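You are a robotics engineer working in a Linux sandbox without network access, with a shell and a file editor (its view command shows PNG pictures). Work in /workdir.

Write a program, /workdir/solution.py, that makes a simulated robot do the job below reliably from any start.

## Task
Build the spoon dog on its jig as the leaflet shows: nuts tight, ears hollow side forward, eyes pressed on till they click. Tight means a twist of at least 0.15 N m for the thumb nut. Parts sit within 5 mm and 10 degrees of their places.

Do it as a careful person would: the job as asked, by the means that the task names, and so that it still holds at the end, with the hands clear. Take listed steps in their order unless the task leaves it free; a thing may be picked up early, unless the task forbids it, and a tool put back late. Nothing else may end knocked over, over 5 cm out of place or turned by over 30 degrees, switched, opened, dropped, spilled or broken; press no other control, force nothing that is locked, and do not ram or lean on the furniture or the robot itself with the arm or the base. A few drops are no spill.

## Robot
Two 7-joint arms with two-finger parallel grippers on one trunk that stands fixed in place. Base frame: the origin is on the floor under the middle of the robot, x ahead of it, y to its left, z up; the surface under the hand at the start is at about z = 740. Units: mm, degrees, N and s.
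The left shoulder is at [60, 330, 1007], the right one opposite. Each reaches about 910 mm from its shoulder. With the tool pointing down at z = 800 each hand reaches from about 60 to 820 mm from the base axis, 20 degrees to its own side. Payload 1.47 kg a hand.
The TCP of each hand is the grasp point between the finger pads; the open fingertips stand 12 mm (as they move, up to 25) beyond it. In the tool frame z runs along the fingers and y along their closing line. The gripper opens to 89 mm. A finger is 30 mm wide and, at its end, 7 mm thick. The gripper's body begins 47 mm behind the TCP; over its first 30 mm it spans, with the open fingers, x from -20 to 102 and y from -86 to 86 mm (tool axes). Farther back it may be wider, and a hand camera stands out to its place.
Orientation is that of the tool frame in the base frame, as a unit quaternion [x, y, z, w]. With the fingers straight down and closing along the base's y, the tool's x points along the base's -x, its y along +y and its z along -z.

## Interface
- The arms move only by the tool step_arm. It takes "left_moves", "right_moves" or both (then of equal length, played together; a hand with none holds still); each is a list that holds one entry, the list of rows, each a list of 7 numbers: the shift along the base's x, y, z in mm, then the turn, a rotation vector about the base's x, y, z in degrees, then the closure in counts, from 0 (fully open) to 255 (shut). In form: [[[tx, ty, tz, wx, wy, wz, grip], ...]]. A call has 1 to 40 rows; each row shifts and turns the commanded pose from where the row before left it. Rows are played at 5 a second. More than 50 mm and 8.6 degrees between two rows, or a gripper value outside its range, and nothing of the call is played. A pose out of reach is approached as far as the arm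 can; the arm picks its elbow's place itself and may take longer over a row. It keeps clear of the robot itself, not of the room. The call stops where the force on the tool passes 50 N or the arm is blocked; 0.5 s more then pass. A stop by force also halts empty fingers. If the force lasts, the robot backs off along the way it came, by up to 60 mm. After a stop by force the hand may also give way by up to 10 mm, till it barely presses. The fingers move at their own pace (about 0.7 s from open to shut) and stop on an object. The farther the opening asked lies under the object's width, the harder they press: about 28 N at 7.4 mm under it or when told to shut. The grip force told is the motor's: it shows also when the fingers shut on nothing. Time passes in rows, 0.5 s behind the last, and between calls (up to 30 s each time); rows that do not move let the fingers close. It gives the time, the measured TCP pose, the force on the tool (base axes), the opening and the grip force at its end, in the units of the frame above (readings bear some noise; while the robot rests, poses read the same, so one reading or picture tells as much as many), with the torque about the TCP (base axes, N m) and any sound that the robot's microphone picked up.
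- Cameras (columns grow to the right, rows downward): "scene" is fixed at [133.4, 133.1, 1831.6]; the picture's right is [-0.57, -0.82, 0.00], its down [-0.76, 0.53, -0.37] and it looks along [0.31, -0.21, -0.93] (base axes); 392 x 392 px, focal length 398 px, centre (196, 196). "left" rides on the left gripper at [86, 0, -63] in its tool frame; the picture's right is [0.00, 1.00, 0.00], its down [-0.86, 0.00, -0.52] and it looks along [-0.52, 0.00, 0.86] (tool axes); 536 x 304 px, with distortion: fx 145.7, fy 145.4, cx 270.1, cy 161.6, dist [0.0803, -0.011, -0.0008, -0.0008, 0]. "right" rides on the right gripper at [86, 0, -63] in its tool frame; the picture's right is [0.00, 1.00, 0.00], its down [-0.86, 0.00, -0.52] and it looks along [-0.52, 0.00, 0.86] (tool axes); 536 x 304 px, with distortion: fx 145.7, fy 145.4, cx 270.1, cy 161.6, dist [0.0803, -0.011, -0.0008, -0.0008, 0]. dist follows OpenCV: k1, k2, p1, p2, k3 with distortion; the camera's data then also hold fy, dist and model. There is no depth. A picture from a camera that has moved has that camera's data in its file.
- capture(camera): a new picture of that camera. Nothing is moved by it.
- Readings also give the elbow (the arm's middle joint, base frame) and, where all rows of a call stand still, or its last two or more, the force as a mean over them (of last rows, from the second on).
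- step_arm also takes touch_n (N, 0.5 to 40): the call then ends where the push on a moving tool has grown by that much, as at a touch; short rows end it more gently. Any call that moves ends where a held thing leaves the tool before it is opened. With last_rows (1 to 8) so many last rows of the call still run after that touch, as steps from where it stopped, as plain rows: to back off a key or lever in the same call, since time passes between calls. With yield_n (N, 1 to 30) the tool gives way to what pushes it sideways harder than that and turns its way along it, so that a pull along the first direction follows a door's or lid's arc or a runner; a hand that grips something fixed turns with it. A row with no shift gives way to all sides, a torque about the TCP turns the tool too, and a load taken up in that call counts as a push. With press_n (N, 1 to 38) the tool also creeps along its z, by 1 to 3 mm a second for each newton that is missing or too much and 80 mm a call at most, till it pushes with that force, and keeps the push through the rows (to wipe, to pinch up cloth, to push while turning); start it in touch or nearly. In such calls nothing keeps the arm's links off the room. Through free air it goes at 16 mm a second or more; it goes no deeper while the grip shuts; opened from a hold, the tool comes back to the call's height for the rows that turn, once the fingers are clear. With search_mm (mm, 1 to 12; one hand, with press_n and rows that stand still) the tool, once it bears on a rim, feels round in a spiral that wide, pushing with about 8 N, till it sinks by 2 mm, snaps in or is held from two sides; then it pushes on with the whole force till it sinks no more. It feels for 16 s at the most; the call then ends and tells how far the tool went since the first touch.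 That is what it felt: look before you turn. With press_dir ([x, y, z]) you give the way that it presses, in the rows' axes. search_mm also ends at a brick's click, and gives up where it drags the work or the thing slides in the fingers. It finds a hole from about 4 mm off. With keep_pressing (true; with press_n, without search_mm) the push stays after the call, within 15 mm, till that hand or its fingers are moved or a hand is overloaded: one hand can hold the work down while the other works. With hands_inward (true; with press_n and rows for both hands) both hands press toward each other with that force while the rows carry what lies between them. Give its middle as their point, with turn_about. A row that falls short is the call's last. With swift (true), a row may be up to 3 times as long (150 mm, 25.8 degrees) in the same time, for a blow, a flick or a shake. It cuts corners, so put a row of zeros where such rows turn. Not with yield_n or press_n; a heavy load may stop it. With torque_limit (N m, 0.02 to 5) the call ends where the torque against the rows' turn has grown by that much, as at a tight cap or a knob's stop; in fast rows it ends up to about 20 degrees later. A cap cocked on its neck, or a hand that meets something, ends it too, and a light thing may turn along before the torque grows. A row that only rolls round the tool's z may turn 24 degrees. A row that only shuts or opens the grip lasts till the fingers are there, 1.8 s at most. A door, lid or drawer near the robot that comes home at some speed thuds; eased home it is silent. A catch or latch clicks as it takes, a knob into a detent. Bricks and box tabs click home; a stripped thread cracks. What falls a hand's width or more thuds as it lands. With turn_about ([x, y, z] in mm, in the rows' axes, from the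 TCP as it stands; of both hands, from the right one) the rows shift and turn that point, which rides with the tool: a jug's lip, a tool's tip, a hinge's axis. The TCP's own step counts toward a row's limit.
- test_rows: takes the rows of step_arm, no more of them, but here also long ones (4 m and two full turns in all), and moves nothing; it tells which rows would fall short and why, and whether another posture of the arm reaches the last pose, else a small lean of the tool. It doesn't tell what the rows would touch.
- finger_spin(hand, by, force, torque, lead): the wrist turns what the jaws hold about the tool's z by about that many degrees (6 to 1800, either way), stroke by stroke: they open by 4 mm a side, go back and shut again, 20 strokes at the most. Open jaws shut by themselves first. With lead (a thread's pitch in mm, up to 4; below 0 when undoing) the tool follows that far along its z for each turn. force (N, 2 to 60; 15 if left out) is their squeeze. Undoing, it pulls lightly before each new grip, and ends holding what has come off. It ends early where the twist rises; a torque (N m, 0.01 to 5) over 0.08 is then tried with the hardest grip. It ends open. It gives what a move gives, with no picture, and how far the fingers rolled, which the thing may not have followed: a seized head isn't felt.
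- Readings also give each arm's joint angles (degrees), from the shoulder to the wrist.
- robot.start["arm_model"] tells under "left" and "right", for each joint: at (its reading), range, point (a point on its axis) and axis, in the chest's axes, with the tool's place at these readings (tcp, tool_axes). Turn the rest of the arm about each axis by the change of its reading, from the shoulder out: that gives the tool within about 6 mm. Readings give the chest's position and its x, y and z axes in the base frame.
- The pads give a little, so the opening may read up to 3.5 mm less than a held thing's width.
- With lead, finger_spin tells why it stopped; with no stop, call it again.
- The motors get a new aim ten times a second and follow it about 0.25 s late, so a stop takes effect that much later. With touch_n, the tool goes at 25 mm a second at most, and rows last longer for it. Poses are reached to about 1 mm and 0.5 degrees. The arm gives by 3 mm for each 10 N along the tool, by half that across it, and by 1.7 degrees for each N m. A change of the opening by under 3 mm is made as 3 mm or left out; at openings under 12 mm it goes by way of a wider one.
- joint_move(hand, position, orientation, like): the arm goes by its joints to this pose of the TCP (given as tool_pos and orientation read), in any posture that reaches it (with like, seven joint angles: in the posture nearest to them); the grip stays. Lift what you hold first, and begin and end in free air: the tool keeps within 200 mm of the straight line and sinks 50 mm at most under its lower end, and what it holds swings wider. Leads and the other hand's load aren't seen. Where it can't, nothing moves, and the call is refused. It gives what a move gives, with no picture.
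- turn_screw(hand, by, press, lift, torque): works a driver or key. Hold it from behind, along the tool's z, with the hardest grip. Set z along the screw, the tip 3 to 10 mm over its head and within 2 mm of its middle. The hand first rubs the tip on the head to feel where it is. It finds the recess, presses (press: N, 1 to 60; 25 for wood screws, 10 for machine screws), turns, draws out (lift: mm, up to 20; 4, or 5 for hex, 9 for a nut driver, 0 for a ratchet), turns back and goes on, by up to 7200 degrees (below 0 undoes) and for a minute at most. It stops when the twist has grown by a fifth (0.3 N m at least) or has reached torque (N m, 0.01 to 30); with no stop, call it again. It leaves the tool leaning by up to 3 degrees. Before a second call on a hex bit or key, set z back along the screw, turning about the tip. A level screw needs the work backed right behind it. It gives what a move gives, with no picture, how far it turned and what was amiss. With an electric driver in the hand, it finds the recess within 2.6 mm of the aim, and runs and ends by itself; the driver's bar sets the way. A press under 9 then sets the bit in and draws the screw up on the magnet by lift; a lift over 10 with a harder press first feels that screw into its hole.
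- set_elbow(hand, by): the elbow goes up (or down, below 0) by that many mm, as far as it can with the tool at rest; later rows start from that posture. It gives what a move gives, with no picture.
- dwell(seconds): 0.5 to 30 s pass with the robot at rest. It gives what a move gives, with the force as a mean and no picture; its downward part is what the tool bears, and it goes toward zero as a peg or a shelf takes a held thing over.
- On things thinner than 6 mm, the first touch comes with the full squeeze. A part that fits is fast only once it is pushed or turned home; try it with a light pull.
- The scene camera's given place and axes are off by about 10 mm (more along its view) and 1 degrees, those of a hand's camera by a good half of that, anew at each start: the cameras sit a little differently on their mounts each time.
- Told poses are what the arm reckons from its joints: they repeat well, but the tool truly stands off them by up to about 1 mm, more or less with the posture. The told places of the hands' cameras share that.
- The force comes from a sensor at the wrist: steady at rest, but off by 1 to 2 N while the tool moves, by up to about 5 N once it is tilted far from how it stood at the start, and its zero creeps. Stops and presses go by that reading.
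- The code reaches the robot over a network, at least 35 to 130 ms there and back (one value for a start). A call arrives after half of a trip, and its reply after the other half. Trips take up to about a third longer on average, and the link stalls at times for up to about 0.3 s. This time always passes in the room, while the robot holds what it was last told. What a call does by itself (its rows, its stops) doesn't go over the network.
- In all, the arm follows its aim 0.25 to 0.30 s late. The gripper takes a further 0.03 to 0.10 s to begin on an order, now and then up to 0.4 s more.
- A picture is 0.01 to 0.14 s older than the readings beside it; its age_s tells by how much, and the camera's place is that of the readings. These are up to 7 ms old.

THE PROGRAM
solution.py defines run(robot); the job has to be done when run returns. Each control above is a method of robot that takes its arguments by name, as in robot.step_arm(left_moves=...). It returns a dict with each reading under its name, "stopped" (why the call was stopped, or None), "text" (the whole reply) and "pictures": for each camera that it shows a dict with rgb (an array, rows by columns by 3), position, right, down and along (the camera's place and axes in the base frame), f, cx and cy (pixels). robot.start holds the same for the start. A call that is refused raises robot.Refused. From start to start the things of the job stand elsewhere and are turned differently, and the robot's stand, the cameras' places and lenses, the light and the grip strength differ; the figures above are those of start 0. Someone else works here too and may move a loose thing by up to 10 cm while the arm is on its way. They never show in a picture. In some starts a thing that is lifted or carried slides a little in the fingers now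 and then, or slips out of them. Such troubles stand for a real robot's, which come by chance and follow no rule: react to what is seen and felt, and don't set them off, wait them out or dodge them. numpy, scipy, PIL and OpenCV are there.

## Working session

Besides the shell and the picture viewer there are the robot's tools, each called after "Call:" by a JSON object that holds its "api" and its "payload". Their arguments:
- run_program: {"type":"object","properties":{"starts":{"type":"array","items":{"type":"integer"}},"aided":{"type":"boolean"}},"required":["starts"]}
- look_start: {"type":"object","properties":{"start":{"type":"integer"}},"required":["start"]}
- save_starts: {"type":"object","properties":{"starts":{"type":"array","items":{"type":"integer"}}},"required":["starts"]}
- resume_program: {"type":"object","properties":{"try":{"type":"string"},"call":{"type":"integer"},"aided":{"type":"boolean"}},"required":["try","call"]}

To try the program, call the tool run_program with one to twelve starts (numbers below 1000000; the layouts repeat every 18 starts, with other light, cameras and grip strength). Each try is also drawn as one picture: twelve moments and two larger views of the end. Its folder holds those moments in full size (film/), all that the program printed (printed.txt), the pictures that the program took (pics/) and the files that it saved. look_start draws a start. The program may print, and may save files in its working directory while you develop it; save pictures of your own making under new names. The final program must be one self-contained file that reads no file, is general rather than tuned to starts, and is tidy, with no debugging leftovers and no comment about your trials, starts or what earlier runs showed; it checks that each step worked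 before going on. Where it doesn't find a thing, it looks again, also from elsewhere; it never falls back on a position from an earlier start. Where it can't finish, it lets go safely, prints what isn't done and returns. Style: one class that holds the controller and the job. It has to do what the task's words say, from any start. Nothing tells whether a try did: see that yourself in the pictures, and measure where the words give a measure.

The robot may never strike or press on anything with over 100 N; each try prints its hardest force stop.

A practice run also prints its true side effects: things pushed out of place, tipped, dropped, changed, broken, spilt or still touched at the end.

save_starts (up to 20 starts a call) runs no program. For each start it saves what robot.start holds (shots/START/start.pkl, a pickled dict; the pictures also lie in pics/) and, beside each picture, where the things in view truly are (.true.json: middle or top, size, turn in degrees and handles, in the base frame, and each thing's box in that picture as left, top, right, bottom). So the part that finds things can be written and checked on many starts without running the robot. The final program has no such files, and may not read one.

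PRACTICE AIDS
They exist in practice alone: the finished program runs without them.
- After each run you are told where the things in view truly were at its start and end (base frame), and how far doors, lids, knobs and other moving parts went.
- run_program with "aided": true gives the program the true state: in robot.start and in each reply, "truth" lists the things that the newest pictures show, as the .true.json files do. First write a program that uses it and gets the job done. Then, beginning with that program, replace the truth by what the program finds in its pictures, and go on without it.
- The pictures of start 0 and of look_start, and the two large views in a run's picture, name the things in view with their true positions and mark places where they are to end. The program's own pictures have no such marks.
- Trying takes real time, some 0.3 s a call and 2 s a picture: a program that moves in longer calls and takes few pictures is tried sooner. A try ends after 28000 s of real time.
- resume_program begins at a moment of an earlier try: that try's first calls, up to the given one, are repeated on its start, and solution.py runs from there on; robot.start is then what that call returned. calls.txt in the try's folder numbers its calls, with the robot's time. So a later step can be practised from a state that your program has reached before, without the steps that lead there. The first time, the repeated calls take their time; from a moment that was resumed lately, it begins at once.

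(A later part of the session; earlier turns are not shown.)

Call:
{"api": "run_program", "payload": {"starts": [146,147,148,149,150,151,152,153,154,155,156,157]}}

```text
start 146: the program ran to its end; ended at 2177 s after 1409 calls; force stops 0; side effects: none; picture: runs/055_start146/film.png
truly, at the start (base frame, mm): spoon spine middle [663.0, 330.0, 762.0], turned -13.0 degrees; spoon tongue middle [512.0, 399.0, 768.0], turned -90.0 degrees; spoon skull middle [417.0, 388.0, 779.0], turned -90.0 degrees; right hind leg middle [628.0, -138.0, 791.0], turned 80.0 degrees; left hind leg middle [746.0, -189.0, 795.0], turned 174.0 degrees; right front leg middle [785.0, -284.0, 791.0], turned -174.0 degrees; left front leg middle [567.0, -288.0, 795.0], turned 90.0 degrees; spoon ear middle [450.0, -125.0, 780.0], turned -90.0 degrees; spoon ear middle [450.0, -175.0, 780.0], turned -90.0 degrees; spoon tail middle [450.0, -236.0, 793.0], turned -90.0 degrees; spacer ring middle [450.0, -280.0, 759.0], turned -90.0 degrees; spacer ring middle [450.0, -325.0, 759.0], turned -90.0 degrees; thumb nut middle [579.0, 53.0, 761.0], turned -44.0 degrees; thumb nut middle [333.0, -278.0, 749.0], turned -72.0 degrees; thumb nut middle [438.0, 37.0, 749.0], turned 175.0 degrees; bead eye middle [413.0, -359.0, 746.0], turned -53.0 degrees
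truly, at the end (base frame, mm): spoon spine middle [570.0, 104.0, 869.0], turned -90.0 degrees; spoon tongue middle [569.0, 211.0, 884.0], turned -90.0 degrees; spoon skull middle [570.0, 195.0, 895.0], turned -90.0 degrees; right hind leg middle [591.0, 22.0, 803.0], turned -87.0 degrees; left hind leg middle [548.0, 20.0, 807.0], turned -87.0 degrees; right front leg middle [591.0, 135.0, 803.0], turned -89.0 degrees; left front leg middle [548.0, 134.0, 807.0], turned -90.0 degrees; spoon ear middle [554.0, 180.0, 922.0], turned -86.0 degrees; spoon ear middle [585.0, 180.0, 922.0], turned -90.0 degrees; spoon tail middle [571.0, -34.0, 886.0], turned -90.0 degrees; spacer ring middle [570.0, 3.0, 865.0], turned 36.0 degrees; spacer ring middle [570.0, 103.0, 865.0], turned -76.0 degrees; thumb nut middle [570.0, 3.0, 877.0], turned 77.0 degrees; thumb nut middle [570.0, 157.0, 907.0], turned 90.0 degrees; thumb nut middle [570.0, 103.0, 877.0], turned -91.0 degrees; bead eye middle [561.0, 205.0, 904.0], turned 164.0 degrees
At the hip spacer: the spacer slipped out of the fingers.
At the tail: the tail slipped out of the fingers.
The spoon dog is built.

start 147: the program ran to its end; ended at 2302 s after 1195 calls; force stops 0; side effects: none; picture: runs/055_start147/film.png
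truly, at the start (base frame, mm): spoon spine middle [576.0, 86.0, 791.0], turned 150.0 degrees; spoon tongue middle [573.0, 370.0, 768.0], turned -91.0 degrees; spoon skull middle [478.0, 360.0, 779.0], turned -91.0 degrees; right hind leg middle [641.0, -92.0, 791.0], turned -144.0 degrees; left hind leg middle [819.0, -302.0, 795.0], turned -69.0 degrees; right front leg middle [714.0, -229.0, 791.0], turned 1.0 degrees; left front leg middle [606.0, -304.0, 795.0], turned 111.0 degrees; spoon ear middle [500.0, -125.0, 780.0], turned -90.0 degrees; spoon ear middle [500.0, -175.0, 780.0], turned -90.0 degrees; spoon tail middle [500.0, -236.0, 793.0], turned -90.0 degrees; spacer ring middle [500.0, -280.0, 759.0], turned -90.0 degrees; spacer ring middle [500.0, -325.0, 759.0], turned -90.0 degrees; thumb nut middle [451.0, -218.0, 759.0], turned -3.0 degrees; thumb nut middle [490.0, -53.0, 749.0], turned 90.0 degrees; thumb nut middle [617.0, -186.0, 749.0], turned 114.0 degrees; bead eye middle [451.0, -23.0, 746.0], turned -142.0 degrees
truly, at the end (base frame, mm): spoon spine middle [620.0, 105.0, 869.0], turned -90.0 degrees; spoon tongue middle [620.0, 212.0, 884.0], turned -90.0 degrees; spoon skull middle [620.0, 195.0, 895.0], turned -89.0 degrees; right hind leg middle [641.0, 22.0, 803.0], turned -87.0 degrees; left hind leg middle [598.0, 20.0, 807.0], turned -87.0 degrees; right front leg middle [642.0, 135.0, 803.0], turned -90.0 degrees; left front leg middle [599.0, 135.0, 807.0], turned -91.0 degrees; spoon ear middle [605.0, 180.0, 922.0], turned -86.0 degrees; spoon ear middle [636.0, 180.0, 922.0], turned -88.0 degrees; spoon tail middle [621.0, -33.0, 886.0], turned -90.0 degrees; spacer ring middle [620.0, 3.0, 865.0], turned 130.0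 degrees; spacer ring middle [620.0, 103.0, 865.0], turned 130.0 degrees; thumb nut middle [620.0, 103.0, 877.0], turned -122.0 degrees; thumb nut middle [620.0, 157.0, 907.0], turned 30.0 degrees; thumb nut middle [620.0, 3.0, 877.0], turned 172.0 degrees; bead eye middle [629.0, 205.0, 904.0], turned 69.0 degrees
At the right hind leg: the right hind leg slipped out of the fingers.
At the shoulder spacer: the spacer slipped out of the fingers.
At the shoulder nut: the nut slipped out of the fingers.
At the tail: the tail slipped out of the fingers.
At the tongue: the tongue slipped out of the fingers.
The spoon dog is built.

start 148: the program ran to its end; ended at 2583 s after 1471 calls; force stops 0; side effects: none; picture: runs/055_start148/film.png
truly, at the start (base frame, mm): spoon spine middle [756.0, 534.0, 761.0], turned -161.0 degrees; spoon tongue middle [560.0, 476.0, 768.0], turned -87.0 degrees; spoon skull middle [466.0, 459.0, 779.0], turned -87.0 degrees; right hind leg middle [594.0, -98.0, 791.0], turned -91.0 degrees; left hind leg middle [704.0, -94.0, 795.0], turned 7.0 degrees; right front leg middle [877.0, -126.0, 791.0], turned 154.0 degrees; left front leg middle [653.0, -219.0, 795.0], turned 92.0 degrees; spoon ear middle [505.0, -4.0, 780.0], turned -90.0 degrees; spoon ear middle [504.0, -54.0, 780.0], turned -90.0 degrees; spoon tail middle [504.0, -115.0, 793.0], turned -90.0 degrees; spacer ring middle [503.0, -159.0, 759.0], turned -90.0 degrees; spacer ring middle [503.0, -204.0, 759.0], turned -90.0 degrees; thumb nut middle [457.0, 259.0, 749.0], turned 26.0 degrees; thumb nut middle [692.0, 34.0, 752.0], turned -166.0 degrees; thumb nut middle [436.0, 131.0, 749.0], turned -151.0 degrees; fittings board middle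 [474.0, -99.0, 750.0], turned -90.0 degrees
truly, at the end (base frame, mm): spoon spine middle [619.0, 205.0, 869.0], turned -89.0 degrees; spoon tongue middle [619.0, 311.0, 884.0], turned -90.0 degrees; spoon skull middle [619.0, 295.0, 895.0], turned -90.0 degrees; right hind leg middle [641.0, 122.0, 803.0], turned -86.0 degrees; left hind leg middle [599.0, 121.0, 807.0], turned -90.0 degrees; right front leg middle [641.0, 235.0, 803.0], turned -89.0 degrees; left front leg middle [598.0, 235.0, 807.0], turned -90.0 degrees; spoon ear middle [634.0, 280.0, 922.0], turned -91.0 degrees; spoon ear middle [603.0, 280.0, 922.0], turned -87.0 degrees; spoon tail middle [621.0, 67.0, 886.0], turned -89.0 degrees; spacer ring middle [620.0, 103.0, 865.0], turned -147.0 degrees; spacer ring middle [619.0, 203.0, 865.0], turned -91.0 degrees; thumb nut middle [619.0, 203.0, 877.0], turned 42.0 degrees; thumb nut middle [619.0, 257.0, 907.0], turned -118.0 degrees; thumb nut middle [620.0, 103.0, 877.0], turned -32.0 degrees; bead eye middle [610.0, 305.0, 904.0], turned 51.0 degrees
At the right hind leg: the right hind leg slipped out of the fingers.
At the right hind leg: the right hind leg slipped out of the fingers.
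At the right hind leg: the right hind leg has slid in the fingers.
At the right hind leg: the right hind leg was put down.
At the neck nut: the nut slipped out of the fingers.
The spoon dog is built.

start 149: the program ran to its end; ended at 2013 s after 1100 calls; force stops 0; side effects: none; picture: runs/055_start149/film.png
truly, at the start (base frame, mm): spoon spine middle [548.0, 147.0, 791.0], turned 137.0 degrees; spoon tongue middle [514.0, 333.0, 768.0], turned -91.0 degrees; spoon skull middle [419.0, 322.0, 779.0], turned -91.0 degrees; right hind leg middle [546.0, -189.0, 791.0], turned -3.0 degrees; left hind leg middle [563.0, -347.0, 795.0], turned 95.0 degrees; right front leg middle [765.0, -368.0, 791.0], turned -125.0 degrees; left front leg middle [732.0, -249.0, 795.0], turned -30.0 degrees; spoon ear middle [450.0, -175.0, 780.0], turned -90.0 degrees; spoon ear middle [450.0, -225.0, 780.0], turned -90.0 degrees; spoon tail middle [450.0, -286.0, 793.0], turned -90.0 degrees; spacer ring middle [450.0, -330.0, 759.0], turned -90.0 degrees; spacer ring middle [450.0, -375.0, 759.0], turned -90.0 degrees; thumb nut middle [585.0, 10.0, 761.0], turned 54.0 degrees; thumb nut middle [626.0, -87.0, 761.0], turned 87.0 degrees; thumb nut middle [537.0, -125.0, 749.0], turned 127.0 degrees; bead eye middle [407.0, -57.0, 746.0], turned 130.0 degrees
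truly, at the end (base frame, mm): spoon spine middle [570.0, 54.0, 869.0], turned -90.0 degrees; spoon tongue middle [569.0, 161.0, 884.0], turned -90.0 degrees; spoon skull middle [569.0, 145.0, 895.0], turned -90.0 degrees; right hind leg middle [591.0, -28.0, 803.0], turned -86.0 degrees; left hind leg middle [548.0, -30.0, 807.0], turned -87.0 degrees; right front leg middle [590.0, 85.0, 803.0], turned -88.0 degrees; left front leg middle [548.0, 84.0, 807.0], turned -89.0 degrees; spoon ear middle [584.0, 130.0, 922.0], turned -87.0 degrees; spoon ear middle [553.0, 130.0, 922.0], turned -88.0 degrees; spoon tail middle [571.0, -84.0, 886.0], turned -90.0 degrees; spacer ring middle [570.0, -47.0, 865.0], turned 14.0 degrees; spacer ring middle [570.0, 53.0, 865.0], turned 93.0 degrees; thumb nut middle [570.0, 53.0, 877.0], turned 53.0 degrees; thumb nut middle [570.0, -47.0, 877.0], turned 160.0 degrees; thumb nut middle [569.0, 107.0, 907.0], turned 122.0 degrees; bead eye middle [577.0, 155.0, 904.0], turned -139.0 degrees
The spoon dog is built.

start 150: the program ran to its end; ended at 2092 s after 988 calls; force stops 0; side effects: none; picture: runs/055_start150/film.png
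truly, at the start (base frame, mm): spoon spine middle [589.0, 203.0, 791.0], turned 39.0 degrees; spoon tongue middle [571.0, 383.0, 768.0], turned -94.0 degrees; spoon skull middle [475.0, 377.0, 779.0], turned -94.0 degrees; right hind leg middle [598.0, -198.0, 791.0], turned -76.0 degrees; left hind leg middle [845.0, -240.0, 795.0], turned -55.0 degrees; right front leg middle [692.0, -208.0, 791.0], turned -94.0 degrees; left front leg middle [642.0, -79.0, 795.0], turned 28.0 degrees; spoon ear middle [510.0, -131.0, 780.0], turned -92.0 degrees; spoon ear middle [508.0, -181.0, 780.0], turned -92.0 degrees; spoon tail middle [506.0, -243.0, 793.0], turned -92.0 degrees; spacer ring middle [504.0, -286.0, 759.0], turned -92.0 degrees; spacer ring middle [503.0, -331.0, 759.0], turned -92.0 degrees; thumb nut middle [426.0, -50.0, 749.0], turned -151.0 degrees; thumb nut middle [523.0, -88.0, 751.0], turned 89.0 degrees; thumb nut middle [380.0, -127.0, 749.0], turned -107.0 degrees; bead eye middle [597.0, -344.0, 746.0], turned 118.0 degrees
truly, at the end (base frame, mm): spoon spine middle [619.0, 105.0, 869.0], turned -89.0 degrees; spoon tongue middle [618.0, 211.0, 884.0], turned -89.0 degrees; spoon skull middle [618.0, 195.0, 895.0], turned -89.0 degrees; right hind leg middle [641.0, 23.0, 803.0], turned -86.0 degrees; left hind leg middle [598.0, 20.0, 807.0], turned -86.0 degrees; right front leg middle [641.0, 135.0, 803.0], turned -90.0 degrees; left front leg middle [598.0, 135.0, 807.0], turned -91.0 degrees; spoon ear middle [634.0, 179.0, 922.0], turned -89.0 degrees; spoon ear middle [603.0, 179.0, 922.0], turned -87.0 degrees; spoon tail middle [621.0, -33.0, 886.0], turned -89.0 degrees; spacer ring middle [620.0, 3.0, 865.0], turned -88.0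 degrees; spacer ring middle [620.0, 103.0, 865.0], turned -75.0 degrees; thumb nut middle [619.0, 103.0, 877.0], turned 179.0 degrees; thumb nut middle [619.0, 157.0, 907.0], turned 133.0 degrees; thumb nut middle [620.0, 3.0, 877.0], turned 68.0 degrees; bead eye middle [626.0, 205.0, 904.0], turned 60.0 degrees
The spoon dog is built.

start 151: the program ran to its end; ended at 1410 s after 797 calls; force stops 0; side effects: none; picture: runs/055_start151/film.png
truly, at the start (base frame, mm): spoon spine middle [453.0, 170.0, 791.0], turned 176.0 degrees; spoon tongue middle [436.0, 499.0, 768.0], turned -90.0 degrees; spoon skull middle [341.0, 487.0, 779.0], turned -90.0 degrees; right hind leg middle [487.0, -71.0, 791.0], turned -91.0 degrees; left hind leg middle [747.0, -115.0, 795.0], turned -48.0 degrees; right front leg middle [586.0, -93.0, 791.0], turned -97.0 degrees; left front leg middle [498.0, -212.0, 795.0], turned -85.0 degrees; spoon ear middle [400.0, -25.0, 780.0], turned -90.0 degrees; spoon ear middle [400.0, -75.0, 780.0], turned -90.0 degrees; spoon tail middle [400.0, -136.0, 793.0], turned -90.0 degrees; spacer ring middle [400.0, -180.0, 759.0], turned -90.0 degrees; spacer ring middle [400.0, -225.0, 759.0], turned -90.0 degrees; thumb nut middle [701.0, -204.0, 749.0], turned 89.0 degrees; thumb nut middle [362.0, 106.0, 749.0], turned 84.0 degrees; thumb nut middle [375.0, 53.0, 749.0], turned 129.0 degrees; bead eye middle [520.0, 78.0, 758.0], turned -136.0 degrees
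truly, at the end (base frame, mm): spoon spine middle [520.0, 205.0, 869.0], turned -90.0 degrees; spoon tongue middle [436.0, 499.0, 768.0], turned -90.0 degrees; spoon skull middle [341.0, 487.0, 779.0], turned -90.0 degrees; right hind leg middle [541.0, 121.0, 803.0], turned -89.0 degrees; left hind leg middle [499.0, 121.0, 807.0], turned -90.0 degrees; right front leg middle [542.0, 235.0, 803.0], turned -90.0 degrees; left front leg middle [499.0, 235.0, 807.0], turned -90.0 degrees; spoon ear middle [400.0, -25.0, 780.0], turned -90.0 degrees; spoon ear middle [400.0, -75.0, 780.0], turned -90.0 degrees; spoon tail middle [400.0, -136.0, 793.0], turned -90.0 degrees; spacer ring middle [624.0, 157.0, 743.0], turned -14.0 degrees; spacer ring middle [520.0, 203.0, 865.0], turned 120.0 degrees; thumb nut middle [701.0, -204.0, 749.0], turned 89.0 degrees; thumb nut middle [362.0, 106.0, 749.0], turned 84.0 degrees; thumb nut middle [375.0, 53.0, 749.0], turned 129.0 degrees; bead eye middle [423.0, 66.0, 747.0], turned 149.0 degrees
At the spine: the eye had to be pushed from where it lay.
At the hip spacer: the spacer slipped out of the fingers.
At the hip spacer: no room for the fingers at the spacer.
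At the hip spacer: the fingers didn't close on the spacer.
At the hip spacer: the spacer had to be pushed from where it lay.
At the hip spacer: the spacer had to be pushed from where it lay.
At the hip spacer: there is no way to bring the spacer to its place.
At the hip spacer: the left hand didn't get where it was sent: stopped in row 12 (left hand): the force on the tool changed by as much as was asked; the commanded pose now lies on the row's line, as far along as the tool got.
At the hip spacer: there is no way to bring the spacer to its place.
At the hip spacer: there is no way to bring the spacer to its place.
Stopped: the hip spacer can't be mounted: there is no way to bring the spacer to its place.
Not done: hip spacer, shoulder nut, hip nut, tail, tongue, skull, neck nut, left eye, right eye, left ear, right ear.

start 152: the program ran to its end; ended at 2590 s after 1498 calls; force stops 0; side effects: none; picture: runs/055_start152/film.png
truly, at the start (base frame, mm): spoon spine middle [446.0, 225.0, 758.0], turned 57.0 degrees; spoon tongue middle [516.0, 441.0, 768.0], turned -86.0 degrees; spoon skull middle [422.0, 422.0, 779.0], turned -86.0 degrees; right hind leg middle [558.0, -126.0, 791.0], turned -78.0 degrees; left hind leg middle [704.0, -263.0, 795.0], turned -39.0 degrees; right front leg middle [692.0, -139.0, 791.0], turned 52.0 degrees; left front leg middle [569.0, -267.0, 795.0], turned -93.0 degrees; spoon ear middle [434.0, -26.0, 780.0], turned -92.0 degrees; spoon ear middle [432.0, -76.0, 780.0], turned -92.0 degrees; spoon tail middle [430.0, -137.0, 793.0], turned -92.0 degrees; spacer ring middle [429.0, -181.0, 759.0], turned -92.0 degrees; spacer ring middle [427.0, -226.0, 759.0], turned -92.0 degrees; thumb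 nut middle [522.0, 10.0, 761.0], turned -69.0 degrees; thumb nut middle [547.0, 63.0, 761.0], turned -7.0 degrees; thumb nut middle [360.0, -39.0, 759.0], turned -93.0 degrees; bead eye middle [497.0, -164.0, 746.0], turned -91.0 degrees
truly, at the end (base frame, mm): spoon spine middle [570.0, 154.0, 869.0], turned -90.0 degrees; spoon tongue middle [571.0, 261.0, 884.0], turned -91.0 degrees; spoon skull middle [570.0, 244.0, 895.0], turned -90.0 degrees; right hind leg middle [591.0, 72.0, 803.0], turned -87.0 degrees; left hind leg middle [548.0, 70.0, 807.0], turned -89.0 degrees; right front leg middle [591.0, 185.0, 803.0], turned -89.0 degrees; left front leg middle [549.0, 185.0, 807.0], turned -92.0 degrees; spoon ear middle [555.0, 229.0, 922.0], turned -88.0 degrees; spoon ear middle [586.0, 228.0, 922.0], turned -90.0 degrees; spoon tail middle [570.0, 16.0, 886.0], turned -90.0 degrees; spacer ring middle [570.0, 53.0, 865.0], turned -4.0 degrees; spacer ring middle [570.0, 152.0, 865.0], turned -61.0 degrees; thumb nut middle [570.0, 207.0, 907.0], turned 15.0 degrees; thumb nut middle [570.0, 53.0, 877.0], turned 115.0 degrees; thumb nut middle [570.0, 153.0, 877.0], turned 130.0 degrees; bead eye middle [562.0, 254.0, 904.0], turned -170.0 degrees
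At the right front leg: the right front leg slipped out of the fingers.
At the right front leg: no right front leg is to be seen.
At the right front leg: the right front leg slipped out of the fingers.
At the left front leg: the fingers didn't close on the left front leg.
At the hip nut: the hip nut's thread hasn't caught.
At the tongue: the tongue slipped out of the fingers.
The spoon dog is built.

start 153: the program ran to its end; ended at 2310 s after 1488 calls; force stops 0; side effects: none; picture: runs/055_start153/film.png
truly, at the start (base frame, mm): spoon spine middle [434.0, 6.0, 766.0], turned -146.0 degrees; spoon tongue middle [455.0, 273.0, 768.0], turned -83.0 degrees; spoon skull middle [363.0, 249.0, 779.0], turned -83.0 degrees; right hind leg middle [350.0, -111.0, 791.0], turned 27.0 degrees; left hind leg middle [741.0, -324.0, 795.0], turned -141.0 degrees; right front leg middle [518.0, -223.0, 791.0], turned 60.0 degrees; left front leg middle [563.0, -395.0, 795.0], turned -171.0 degrees; spoon ear middle [394.0, -215.0, 780.0], turned -87.0 degrees; spoon ear middle [397.0, -265.0, 780.0], turned -87.0 degrees; spoon tail middle [400.0, -326.0, 793.0], turned -87.0 degrees; spacer ring middle [402.0, -370.0, 759.0], turned -87.0 degrees; spacer ring middle [404.0, -415.0, 759.0], turned -87.0 degrees; thumb nut middle [521.0, -137.0, 761.0], turned -52.0 degrees; thumb nut middle [355.0, -374.0, 759.0], turned -177.0 degrees; thumb nut middle [355.0, -311.0, 759.0], turned 40.0 degrees; bead eye middle [275.0, -265.0, 746.0], turned -103.0 degrees
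truly, at the end (base frame, mm): spoon spine middle [520.0, 5.0, 869.0], turned -90.0 degrees; spoon tongue middle [519.0, 112.0, 884.0], turned -89.0 degrees; spoon skull middle [520.0, 95.0, 895.0], turned -90.0 degrees; right hind leg middle [541.0, -78.0, 803.0], turned -87.0 degrees; left hind leg middle [498.0, -80.0, 807.0], turned -87.0 degrees; right front leg middle [541.0, 35.0, 803.0], turned -90.0 degrees; left front leg middle [497.0, 34.0, 807.0], turned -88.0 degrees; spoon ear middle [535.0, 79.0, 922.0], turned -89.0 degrees; spoon ear middle [504.0, 79.0, 922.0], turned -90.0 degrees; spoon tail middle [524.0, -133.0, 886.0], turned -90.0 degrees; spacer ring middle [521.0, -97.0, 865.0], turned 22.0 degrees; spacer ring middle [520.0, 3.0, 865.0], turned 76.0 degrees; thumb nut middle [520.0, 57.0, 907.0], turned -77.0 degrees; thumb nut middle [520.0, 3.0, 877.0], turned 47.0 degrees; thumb nut middle [520.0, -97.0, 877.0], turned -38.0 degrees; bead eye middle [528.0, 105.0, 904.0], turned -177.0 degrees
At the spine: no room for the fingers at the eye.
At the neck nut: the nut isn't where it was.
The spoon dog is built.

start 154: the program ran to its end; ended at 1871 s after 1111 calls; force stops 0; side effects: none; picture: runs/055_start154/film.png
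truly, at the start (base frame, mm): spoon spine middle [566.0, 208.0, 760.0], turned 20.0 degrees; spoon tongue middle [617.0, 530.0, 768.0], turned -95.0 degrees; spoon skull middle [521.0, 525.0, 779.0], turned -95.0 degrees; right hind leg middle [647.0, 37.0, 791.0], turned -2.0 degrees; left hind leg middle [895.0, -106.0, 795.0], turned 147.0 degrees; right front leg middle [767.0, -29.0, 791.0], turned -94.0 degrees; left front leg middle [722.0, -154.0, 795.0], turned -153.0 degrees; spoon ear middle [550.0, 25.0, 780.0], turned -90.0 degrees; spoon ear middle [550.0, -25.0, 780.0], turned -90.0 degrees; spoon tail middle [550.0, -86.0, 793.0], turned -90.0 degrees; spacer ring middle [550.0, -130.0, 759.0], turned -90.0 degrees; spacer ring middle [550.0, -175.0, 759.0], turned -90.0 degrees; thumb nut middle [447.0, -131.0, 749.0], turned 95.0 degrees; thumb nut middle [512.0, 21.0, 759.0], turned 5.0 degrees; thumb nut middle [449.0, 104.0, 749.0], turned 46.0 degrees; bead eye middle [426.0, -204.0, 746.0], turned -139.0 degrees
truly, at the end (base frame, mm): spoon spine middle [670.0, 255.0, 869.0], turned -90.0 degrees; spoon tongue middle [670.0, 362.0, 884.0], turned -91.0 degrees; spoon skull middle [670.0, 345.0, 895.0], turned -90.0 degrees; right hind leg middle [691.0, 173.0, 803.0], turned -87.0 degrees; left hind leg middle [649.0, 171.0, 807.0], turned -89.0 degrees; right front leg middle [692.0, 284.0, 803.0], turned -91.0 degrees; left front leg middle [648.0, 284.0, 807.0], turned -89.0 degrees; spoon ear middle [655.0, 329.0, 922.0], turned -88.0 degrees; spoon ear middle [685.0, 330.0, 922.0], turned -90.0 degrees; spoon tail middle [671.0, 117.0, 886.0], turned -90.0 degrees; spacer ring middle [670.0, 153.0, 865.0], turned 134.0 degrees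; spacer ring middle [670.0, 253.0, 865.0], turned -89.0 degrees; thumb nut middle [670.0, 307.0, 907.0], turned 151.0 degrees; thumb nut middle [670.0, 253.0, 877.0], turned 20.0 degrees; thumb nut middle [670.0, 153.0, 877.0], turned 167.0 degrees; bead eye middle [678.0, 355.0, 904.0], turned 11.0 degrees
At the left hind leg: the left hind leg isn't where it was.
The spoon dog is built.

start 155: the program ran to its end; ended at 1974 s after 995 calls; force stops 0; side effects: none; picture: runs/055_start155/film.png
truly, at the start (base frame, mm): spoon spine middle [490.0, 339.0, 789.0], turned 107.0 degrees; spoon tongue middle [393.0, 384.0, 768.0], turned -92.0 degrees; spoon skull middle [297.0, 376.0, 779.0], turned -92.0 degrees; right hind leg middle [493.0, -212.0, 791.0], turned -102.0 degrees; left hind leg middle [649.0, -235.0, 795.0], turned 155.0 degrees; right front leg middle [298.0, 135.0, 791.0], turned -32.0 degrees; left front leg middle [628.0, -352.0, 795.0], turned 9.0 degrees; spoon ear middle [352.0, -142.0, 780.0], turned -88.0 degrees; spoon ear middle [354.0, -192.0, 780.0], turned -88.0 degrees; spoon tail middle [357.0, -253.0, 793.0], turned -88.0 degrees; spacer ring middle [358.0, -297.0, 759.0], turned -88.0 degrees; spacer ring middle [360.0, -342.0, 759.0], turned -88.0 degrees; thumb nut middle [282.0, 33.0, 749.0], turned 109.0 degrees; thumb nut middle [498.0, -61.0, 751.0], turned -131.0 degrees; thumb nut middle [228.0, -217.0, 749.0], turned 122.0 degrees; bead eye middle [269.0, -84.0, 746.0], turned -2.0 degrees
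truly, at the end (base frame, mm): spoon spine middle [470.0, 105.0, 869.0], turned -90.0 degrees; spoon tongue middle [470.0, 212.0, 884.0], turned -90.0 degrees; spoon skull middle [471.0, 196.0, 895.0], turned -91.0 degrees; right hind leg middle [491.0, 23.0, 803.0], turned -87.0 degrees; left hind leg middle [448.0, 21.0, 807.0], turned -89.0 degrees; right front leg middle [492.0, 135.0, 803.0], turned -90.0 degrees; left front leg middle [449.0, 135.0, 807.0], turned -90.0 degrees; spoon ear middle [486.0, 180.0, 922.0], turned -91.0 degrees; spoon ear middle [455.0, 180.0, 922.0], turned -91.0 degrees; spoon tail middle [470.0, -33.0, 886.0], turned -90.0 degrees; spacer ring middle [470.0, 4.0, 865.0], turned -74.0 degrees; spacer ring middle [470.0, 104.0, 865.0], turned 74.0 degrees; thumb nut middle [470.0, 4.0, 877.0], turned -59.0 degrees; thumb nut middle [470.0, 158.0, 907.0], turned -121.0 degrees; thumb nut middle [470.0, 104.0, 877.0], turned -78.0 degrees; bead eye middle [479.0, 206.0, 904.0], turned -151.0 degrees
The spoon dog is built.

start 156: the program ran to its end; ended at 2173 s after 1178 calls; force stops 0; side effects: none; picture: runs/055_start156/film.png
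truly, at the start (base frame, mm): spoon spine middle [576.0, 285.0, 756.0], turned 87.0 degrees; spoon tongue middle [391.0, 385.0, 768.0], turned -87.0 degrees; spoon skull middle [297.0, 367.0, 779.0], turned -87.0 degrees; right hind leg middle [436.0, -202.0, 791.0], turned -95.0 degrees; left hind leg middle [715.0, -278.0, 795.0], turned -6.0 degrees; right front leg middle [535.0, -128.0, 791.0], turned -126.0 degrees; left front leg middle [476.0, -322.0, 795.0], turned -128.0 degrees; spoon ear middle [353.0, -140.0, 780.0], turned -89.0 degrees; spoon ear middle [354.0, -190.0, 780.0], turned -89.0 degrees; spoon tail middle [355.0, -251.0, 793.0], turned -89.0 degrees; spacer ring middle [356.0, -295.0, 759.0], turned -89.0 degrees; spacer ring middle [356.0, -340.0, 759.0], turned -89.0 degrees; thumb nut middle [380.0, 30.0, 749.0], turned -49.0 degrees; thumb nut middle [390.0, -34.0, 749.0], turned -129.0 degrees; thumb nut middle [245.0, -171.0, 749.0], turned -116.0 degrees; bead eye middle [438.0, -133.0, 746.0], turned 132.0 degrees
truly, at the end (base frame, mm): spoon spine middle [470.0, 105.0, 869.0], turned -90.0 degrees; spoon tongue middle [470.0, 212.0, 884.0], turned -90.0 degrees; spoon skull middle [470.0, 195.0, 895.0], turned -90.0 degrees; right hind leg middle [491.0, 22.0, 803.0], turned -87.0 degrees; left hind leg middle [449.0, 22.0, 807.0], turned -92.0 degrees; right front leg middle [490.0, 136.0, 803.0], turned -87.0 degrees; left front leg middle [448.0, 135.0, 807.0], turned -90.0 degrees; spoon ear middle [454.0, 179.0, 922.0], turned -89.0 degrees; spoon ear middle [485.0, 179.0, 922.0], turned -90.0 degrees; spoon tail middle [469.0, -33.0, 886.0], turned -90.0 degrees; spacer ring middle [470.0, 3.0, 865.0], turned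 -73.0 degrees; spacer ring middle [470.0, 103.0, 865.0], turned 104.0 degrees; thumb nut middle [470.0, 3.0, 877.0], turned 130.0 degrees; thumb nut middle [470.0, 157.0, 907.0], turned -72.0 degrees; thumb nut middle [470.0, 103.0, 877.0], turned -117.0 degrees; bead eye middle [478.0, 205.0, 904.0], turned -78.0 degrees
The spoon dog is built.

start 157: the program ran to its end; ended at 2198 s after 1185 calls; force stops 0; side effects: none; picture: runs/055_start157/film.png
truly, at the start (base frame, mm): spoon spine middle [342.0, 27.0, 756.0], turned -75.0 degrees; spoon tongue middle [410.0, 281.0, 768.0], turned -90.0 degrees; spoon skull middle [315.0, 269.0, 779.0], turned -90.0 degrees; right hind leg middle [460.0, -299.0, 791.0], turned -91.0 degrees; left hind leg middle [722.0, -326.0, 795.0], turned -4.0 degrees; right front leg middle [627.0, -265.0, 791.0], turned -90.0 degrees; left front leg middle [464.0, -419.0, 795.0], turned -84.0 degrees; spoon ear middle [347.0, -245.0, 780.0], turned -89.0 degrees; spoon ear middle [347.0, -295.0, 780.0], turned -89.0 degrees; spoon tail middle [348.0, -356.0, 793.0], turned -89.0 degrees; spacer ring middle [348.0, -400.0, 759.0], turned -89.0 degrees; spacer ring middle [349.0, -445.0, 759.0], turned -89.0 degrees; thumb nut middle [250.0, -53.0, 749.0], turned 35.0 degrees; thumb nut middle [517.0, -114.0, 761.0], turned 8.0 degrees; thumb nut middle [388.0, -177.0, 749.0], turned 4.0 degrees; bead eye middle [404.0, -455.0, 746.0], turned -139.0 degrees
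truly, at the end (base frame, mm): spoon spine middle [470.0, 4.0, 869.0], turned -90.0 degrees; spoon tongue middle [471.0, 111.0, 884.0], turned -91.0 degrees; spoon skull middle [470.0, 94.0, 895.0], turned -90.0 degrees; right hind leg middle [491.0, -78.0, 803.0], turned -87.0 degrees; left hind leg middle [448.0, -80.0, 807.0], turned -88.0 degrees; right front leg middle [490.0, 35.0, 803.0], turned -87.0 degrees; left front leg middle [448.0, 34.0, 807.0], turned -90.0 degrees; spoon ear middle [454.0, 79.0, 922.0], turned -88.0 degrees; spoon ear middle [486.0, 78.0, 922.0], turned -90.0 degrees; spoon tail middle [471.0, -134.0, 886.0], turned -90.0 degrees; spacer ring middle [470.0, -97.0, 865.0], turned -79.0 degrees; spacer ring middle [470.0, 3.0, 865.0], turned 179.0 degrees; thumb nut middle [470.0, 3.0, 877.0], turned 14.0 degrees; thumb nut middle [470.0, 57.0, 907.0], turned -14.0 degrees; thumb nut middle [470.0, -97.0, 877.0], turned 6.0 degrees; bead eye middle [479.0, 104.0, 904.0], turned -109.0 degrees
At the left front leg: the fingers didn't close on the left front leg.
The spoon dog is built.
```

```bash
cd /workdir; export OPENBLAS_NUM_THREADS=1 OMP_NUM_THREADS=1; cat tmp/e1.py; ./py tmp/e1.py 055 146,147,148,149,150,152,153,154,155,156,157 "[(570,190,912),(620,191,912),(619,291,912),(570,140,912),(619,191,912),(570,240,912),(520,91,912),(670,341,912),(470,191,912),(470,191,912),(470,90,912)]" 3
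```

```text
import sys,glob,cv2,numpy as np,json
# crops of the head from the last pictures of each final-file run
run=sys.argv[1]; starts=sys.argv[2].split(','); heads=eval(sys.argv[3])
rows=[]
for s,head in zip(starts,heads):
    d=f'/workdir/runs/{run}_start{s}/pics/'
    fs=sorted([f for f in glob.glob(d+'*.png')],key=lambda f:int(f.split('/')[-1].split('_')[0]))
    seen=[];row=[]
    for f in fs[::-1]:
        j=json.load(open(f[:-4]+'.json'))
        p=np.array(j['position'])
        if any(np.linalg.norm(p-q)<5 for q in seen): continue
        seen.append(p)
        R=np.array([j['right'],j['down'],j['along']]); c=R@(np.array(head)-p)
        x,y=c[0]/c[2],c[1]/c[2]; r2=x*x+y*y; k=1+.0803*r2-.011*r2*r2
        u,v=j['cx']+j['f']*x*k,j['cy']+j['f']*y*k
        h=int(55*j['f']/c[2])
        im=cv2.imread(f); im=cv2.getRectSubPix(im,(2*h,2*h),(u,v))
        im=np.clip(255*(im/255.)**.65,0,255).astype(np.uint8)
        im=cv2.resize(im,(300,300),interpolation=cv2.INTER_CUBIC); cv2.putText(im,s,(5,16),0,.6,(0,255,255),2)
        row.append(im)
        if len(row)==int(sys.argv[4]): break
    rows.append(np.hstack(row))
while len(rows)%2: rows.append(0*rows[0])
cv2.imwrite('/workdir/tmp/v.png',np.vstack([np.hstack(rows[i:i+2]) for i in range(0,len(rows),2)]))
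```

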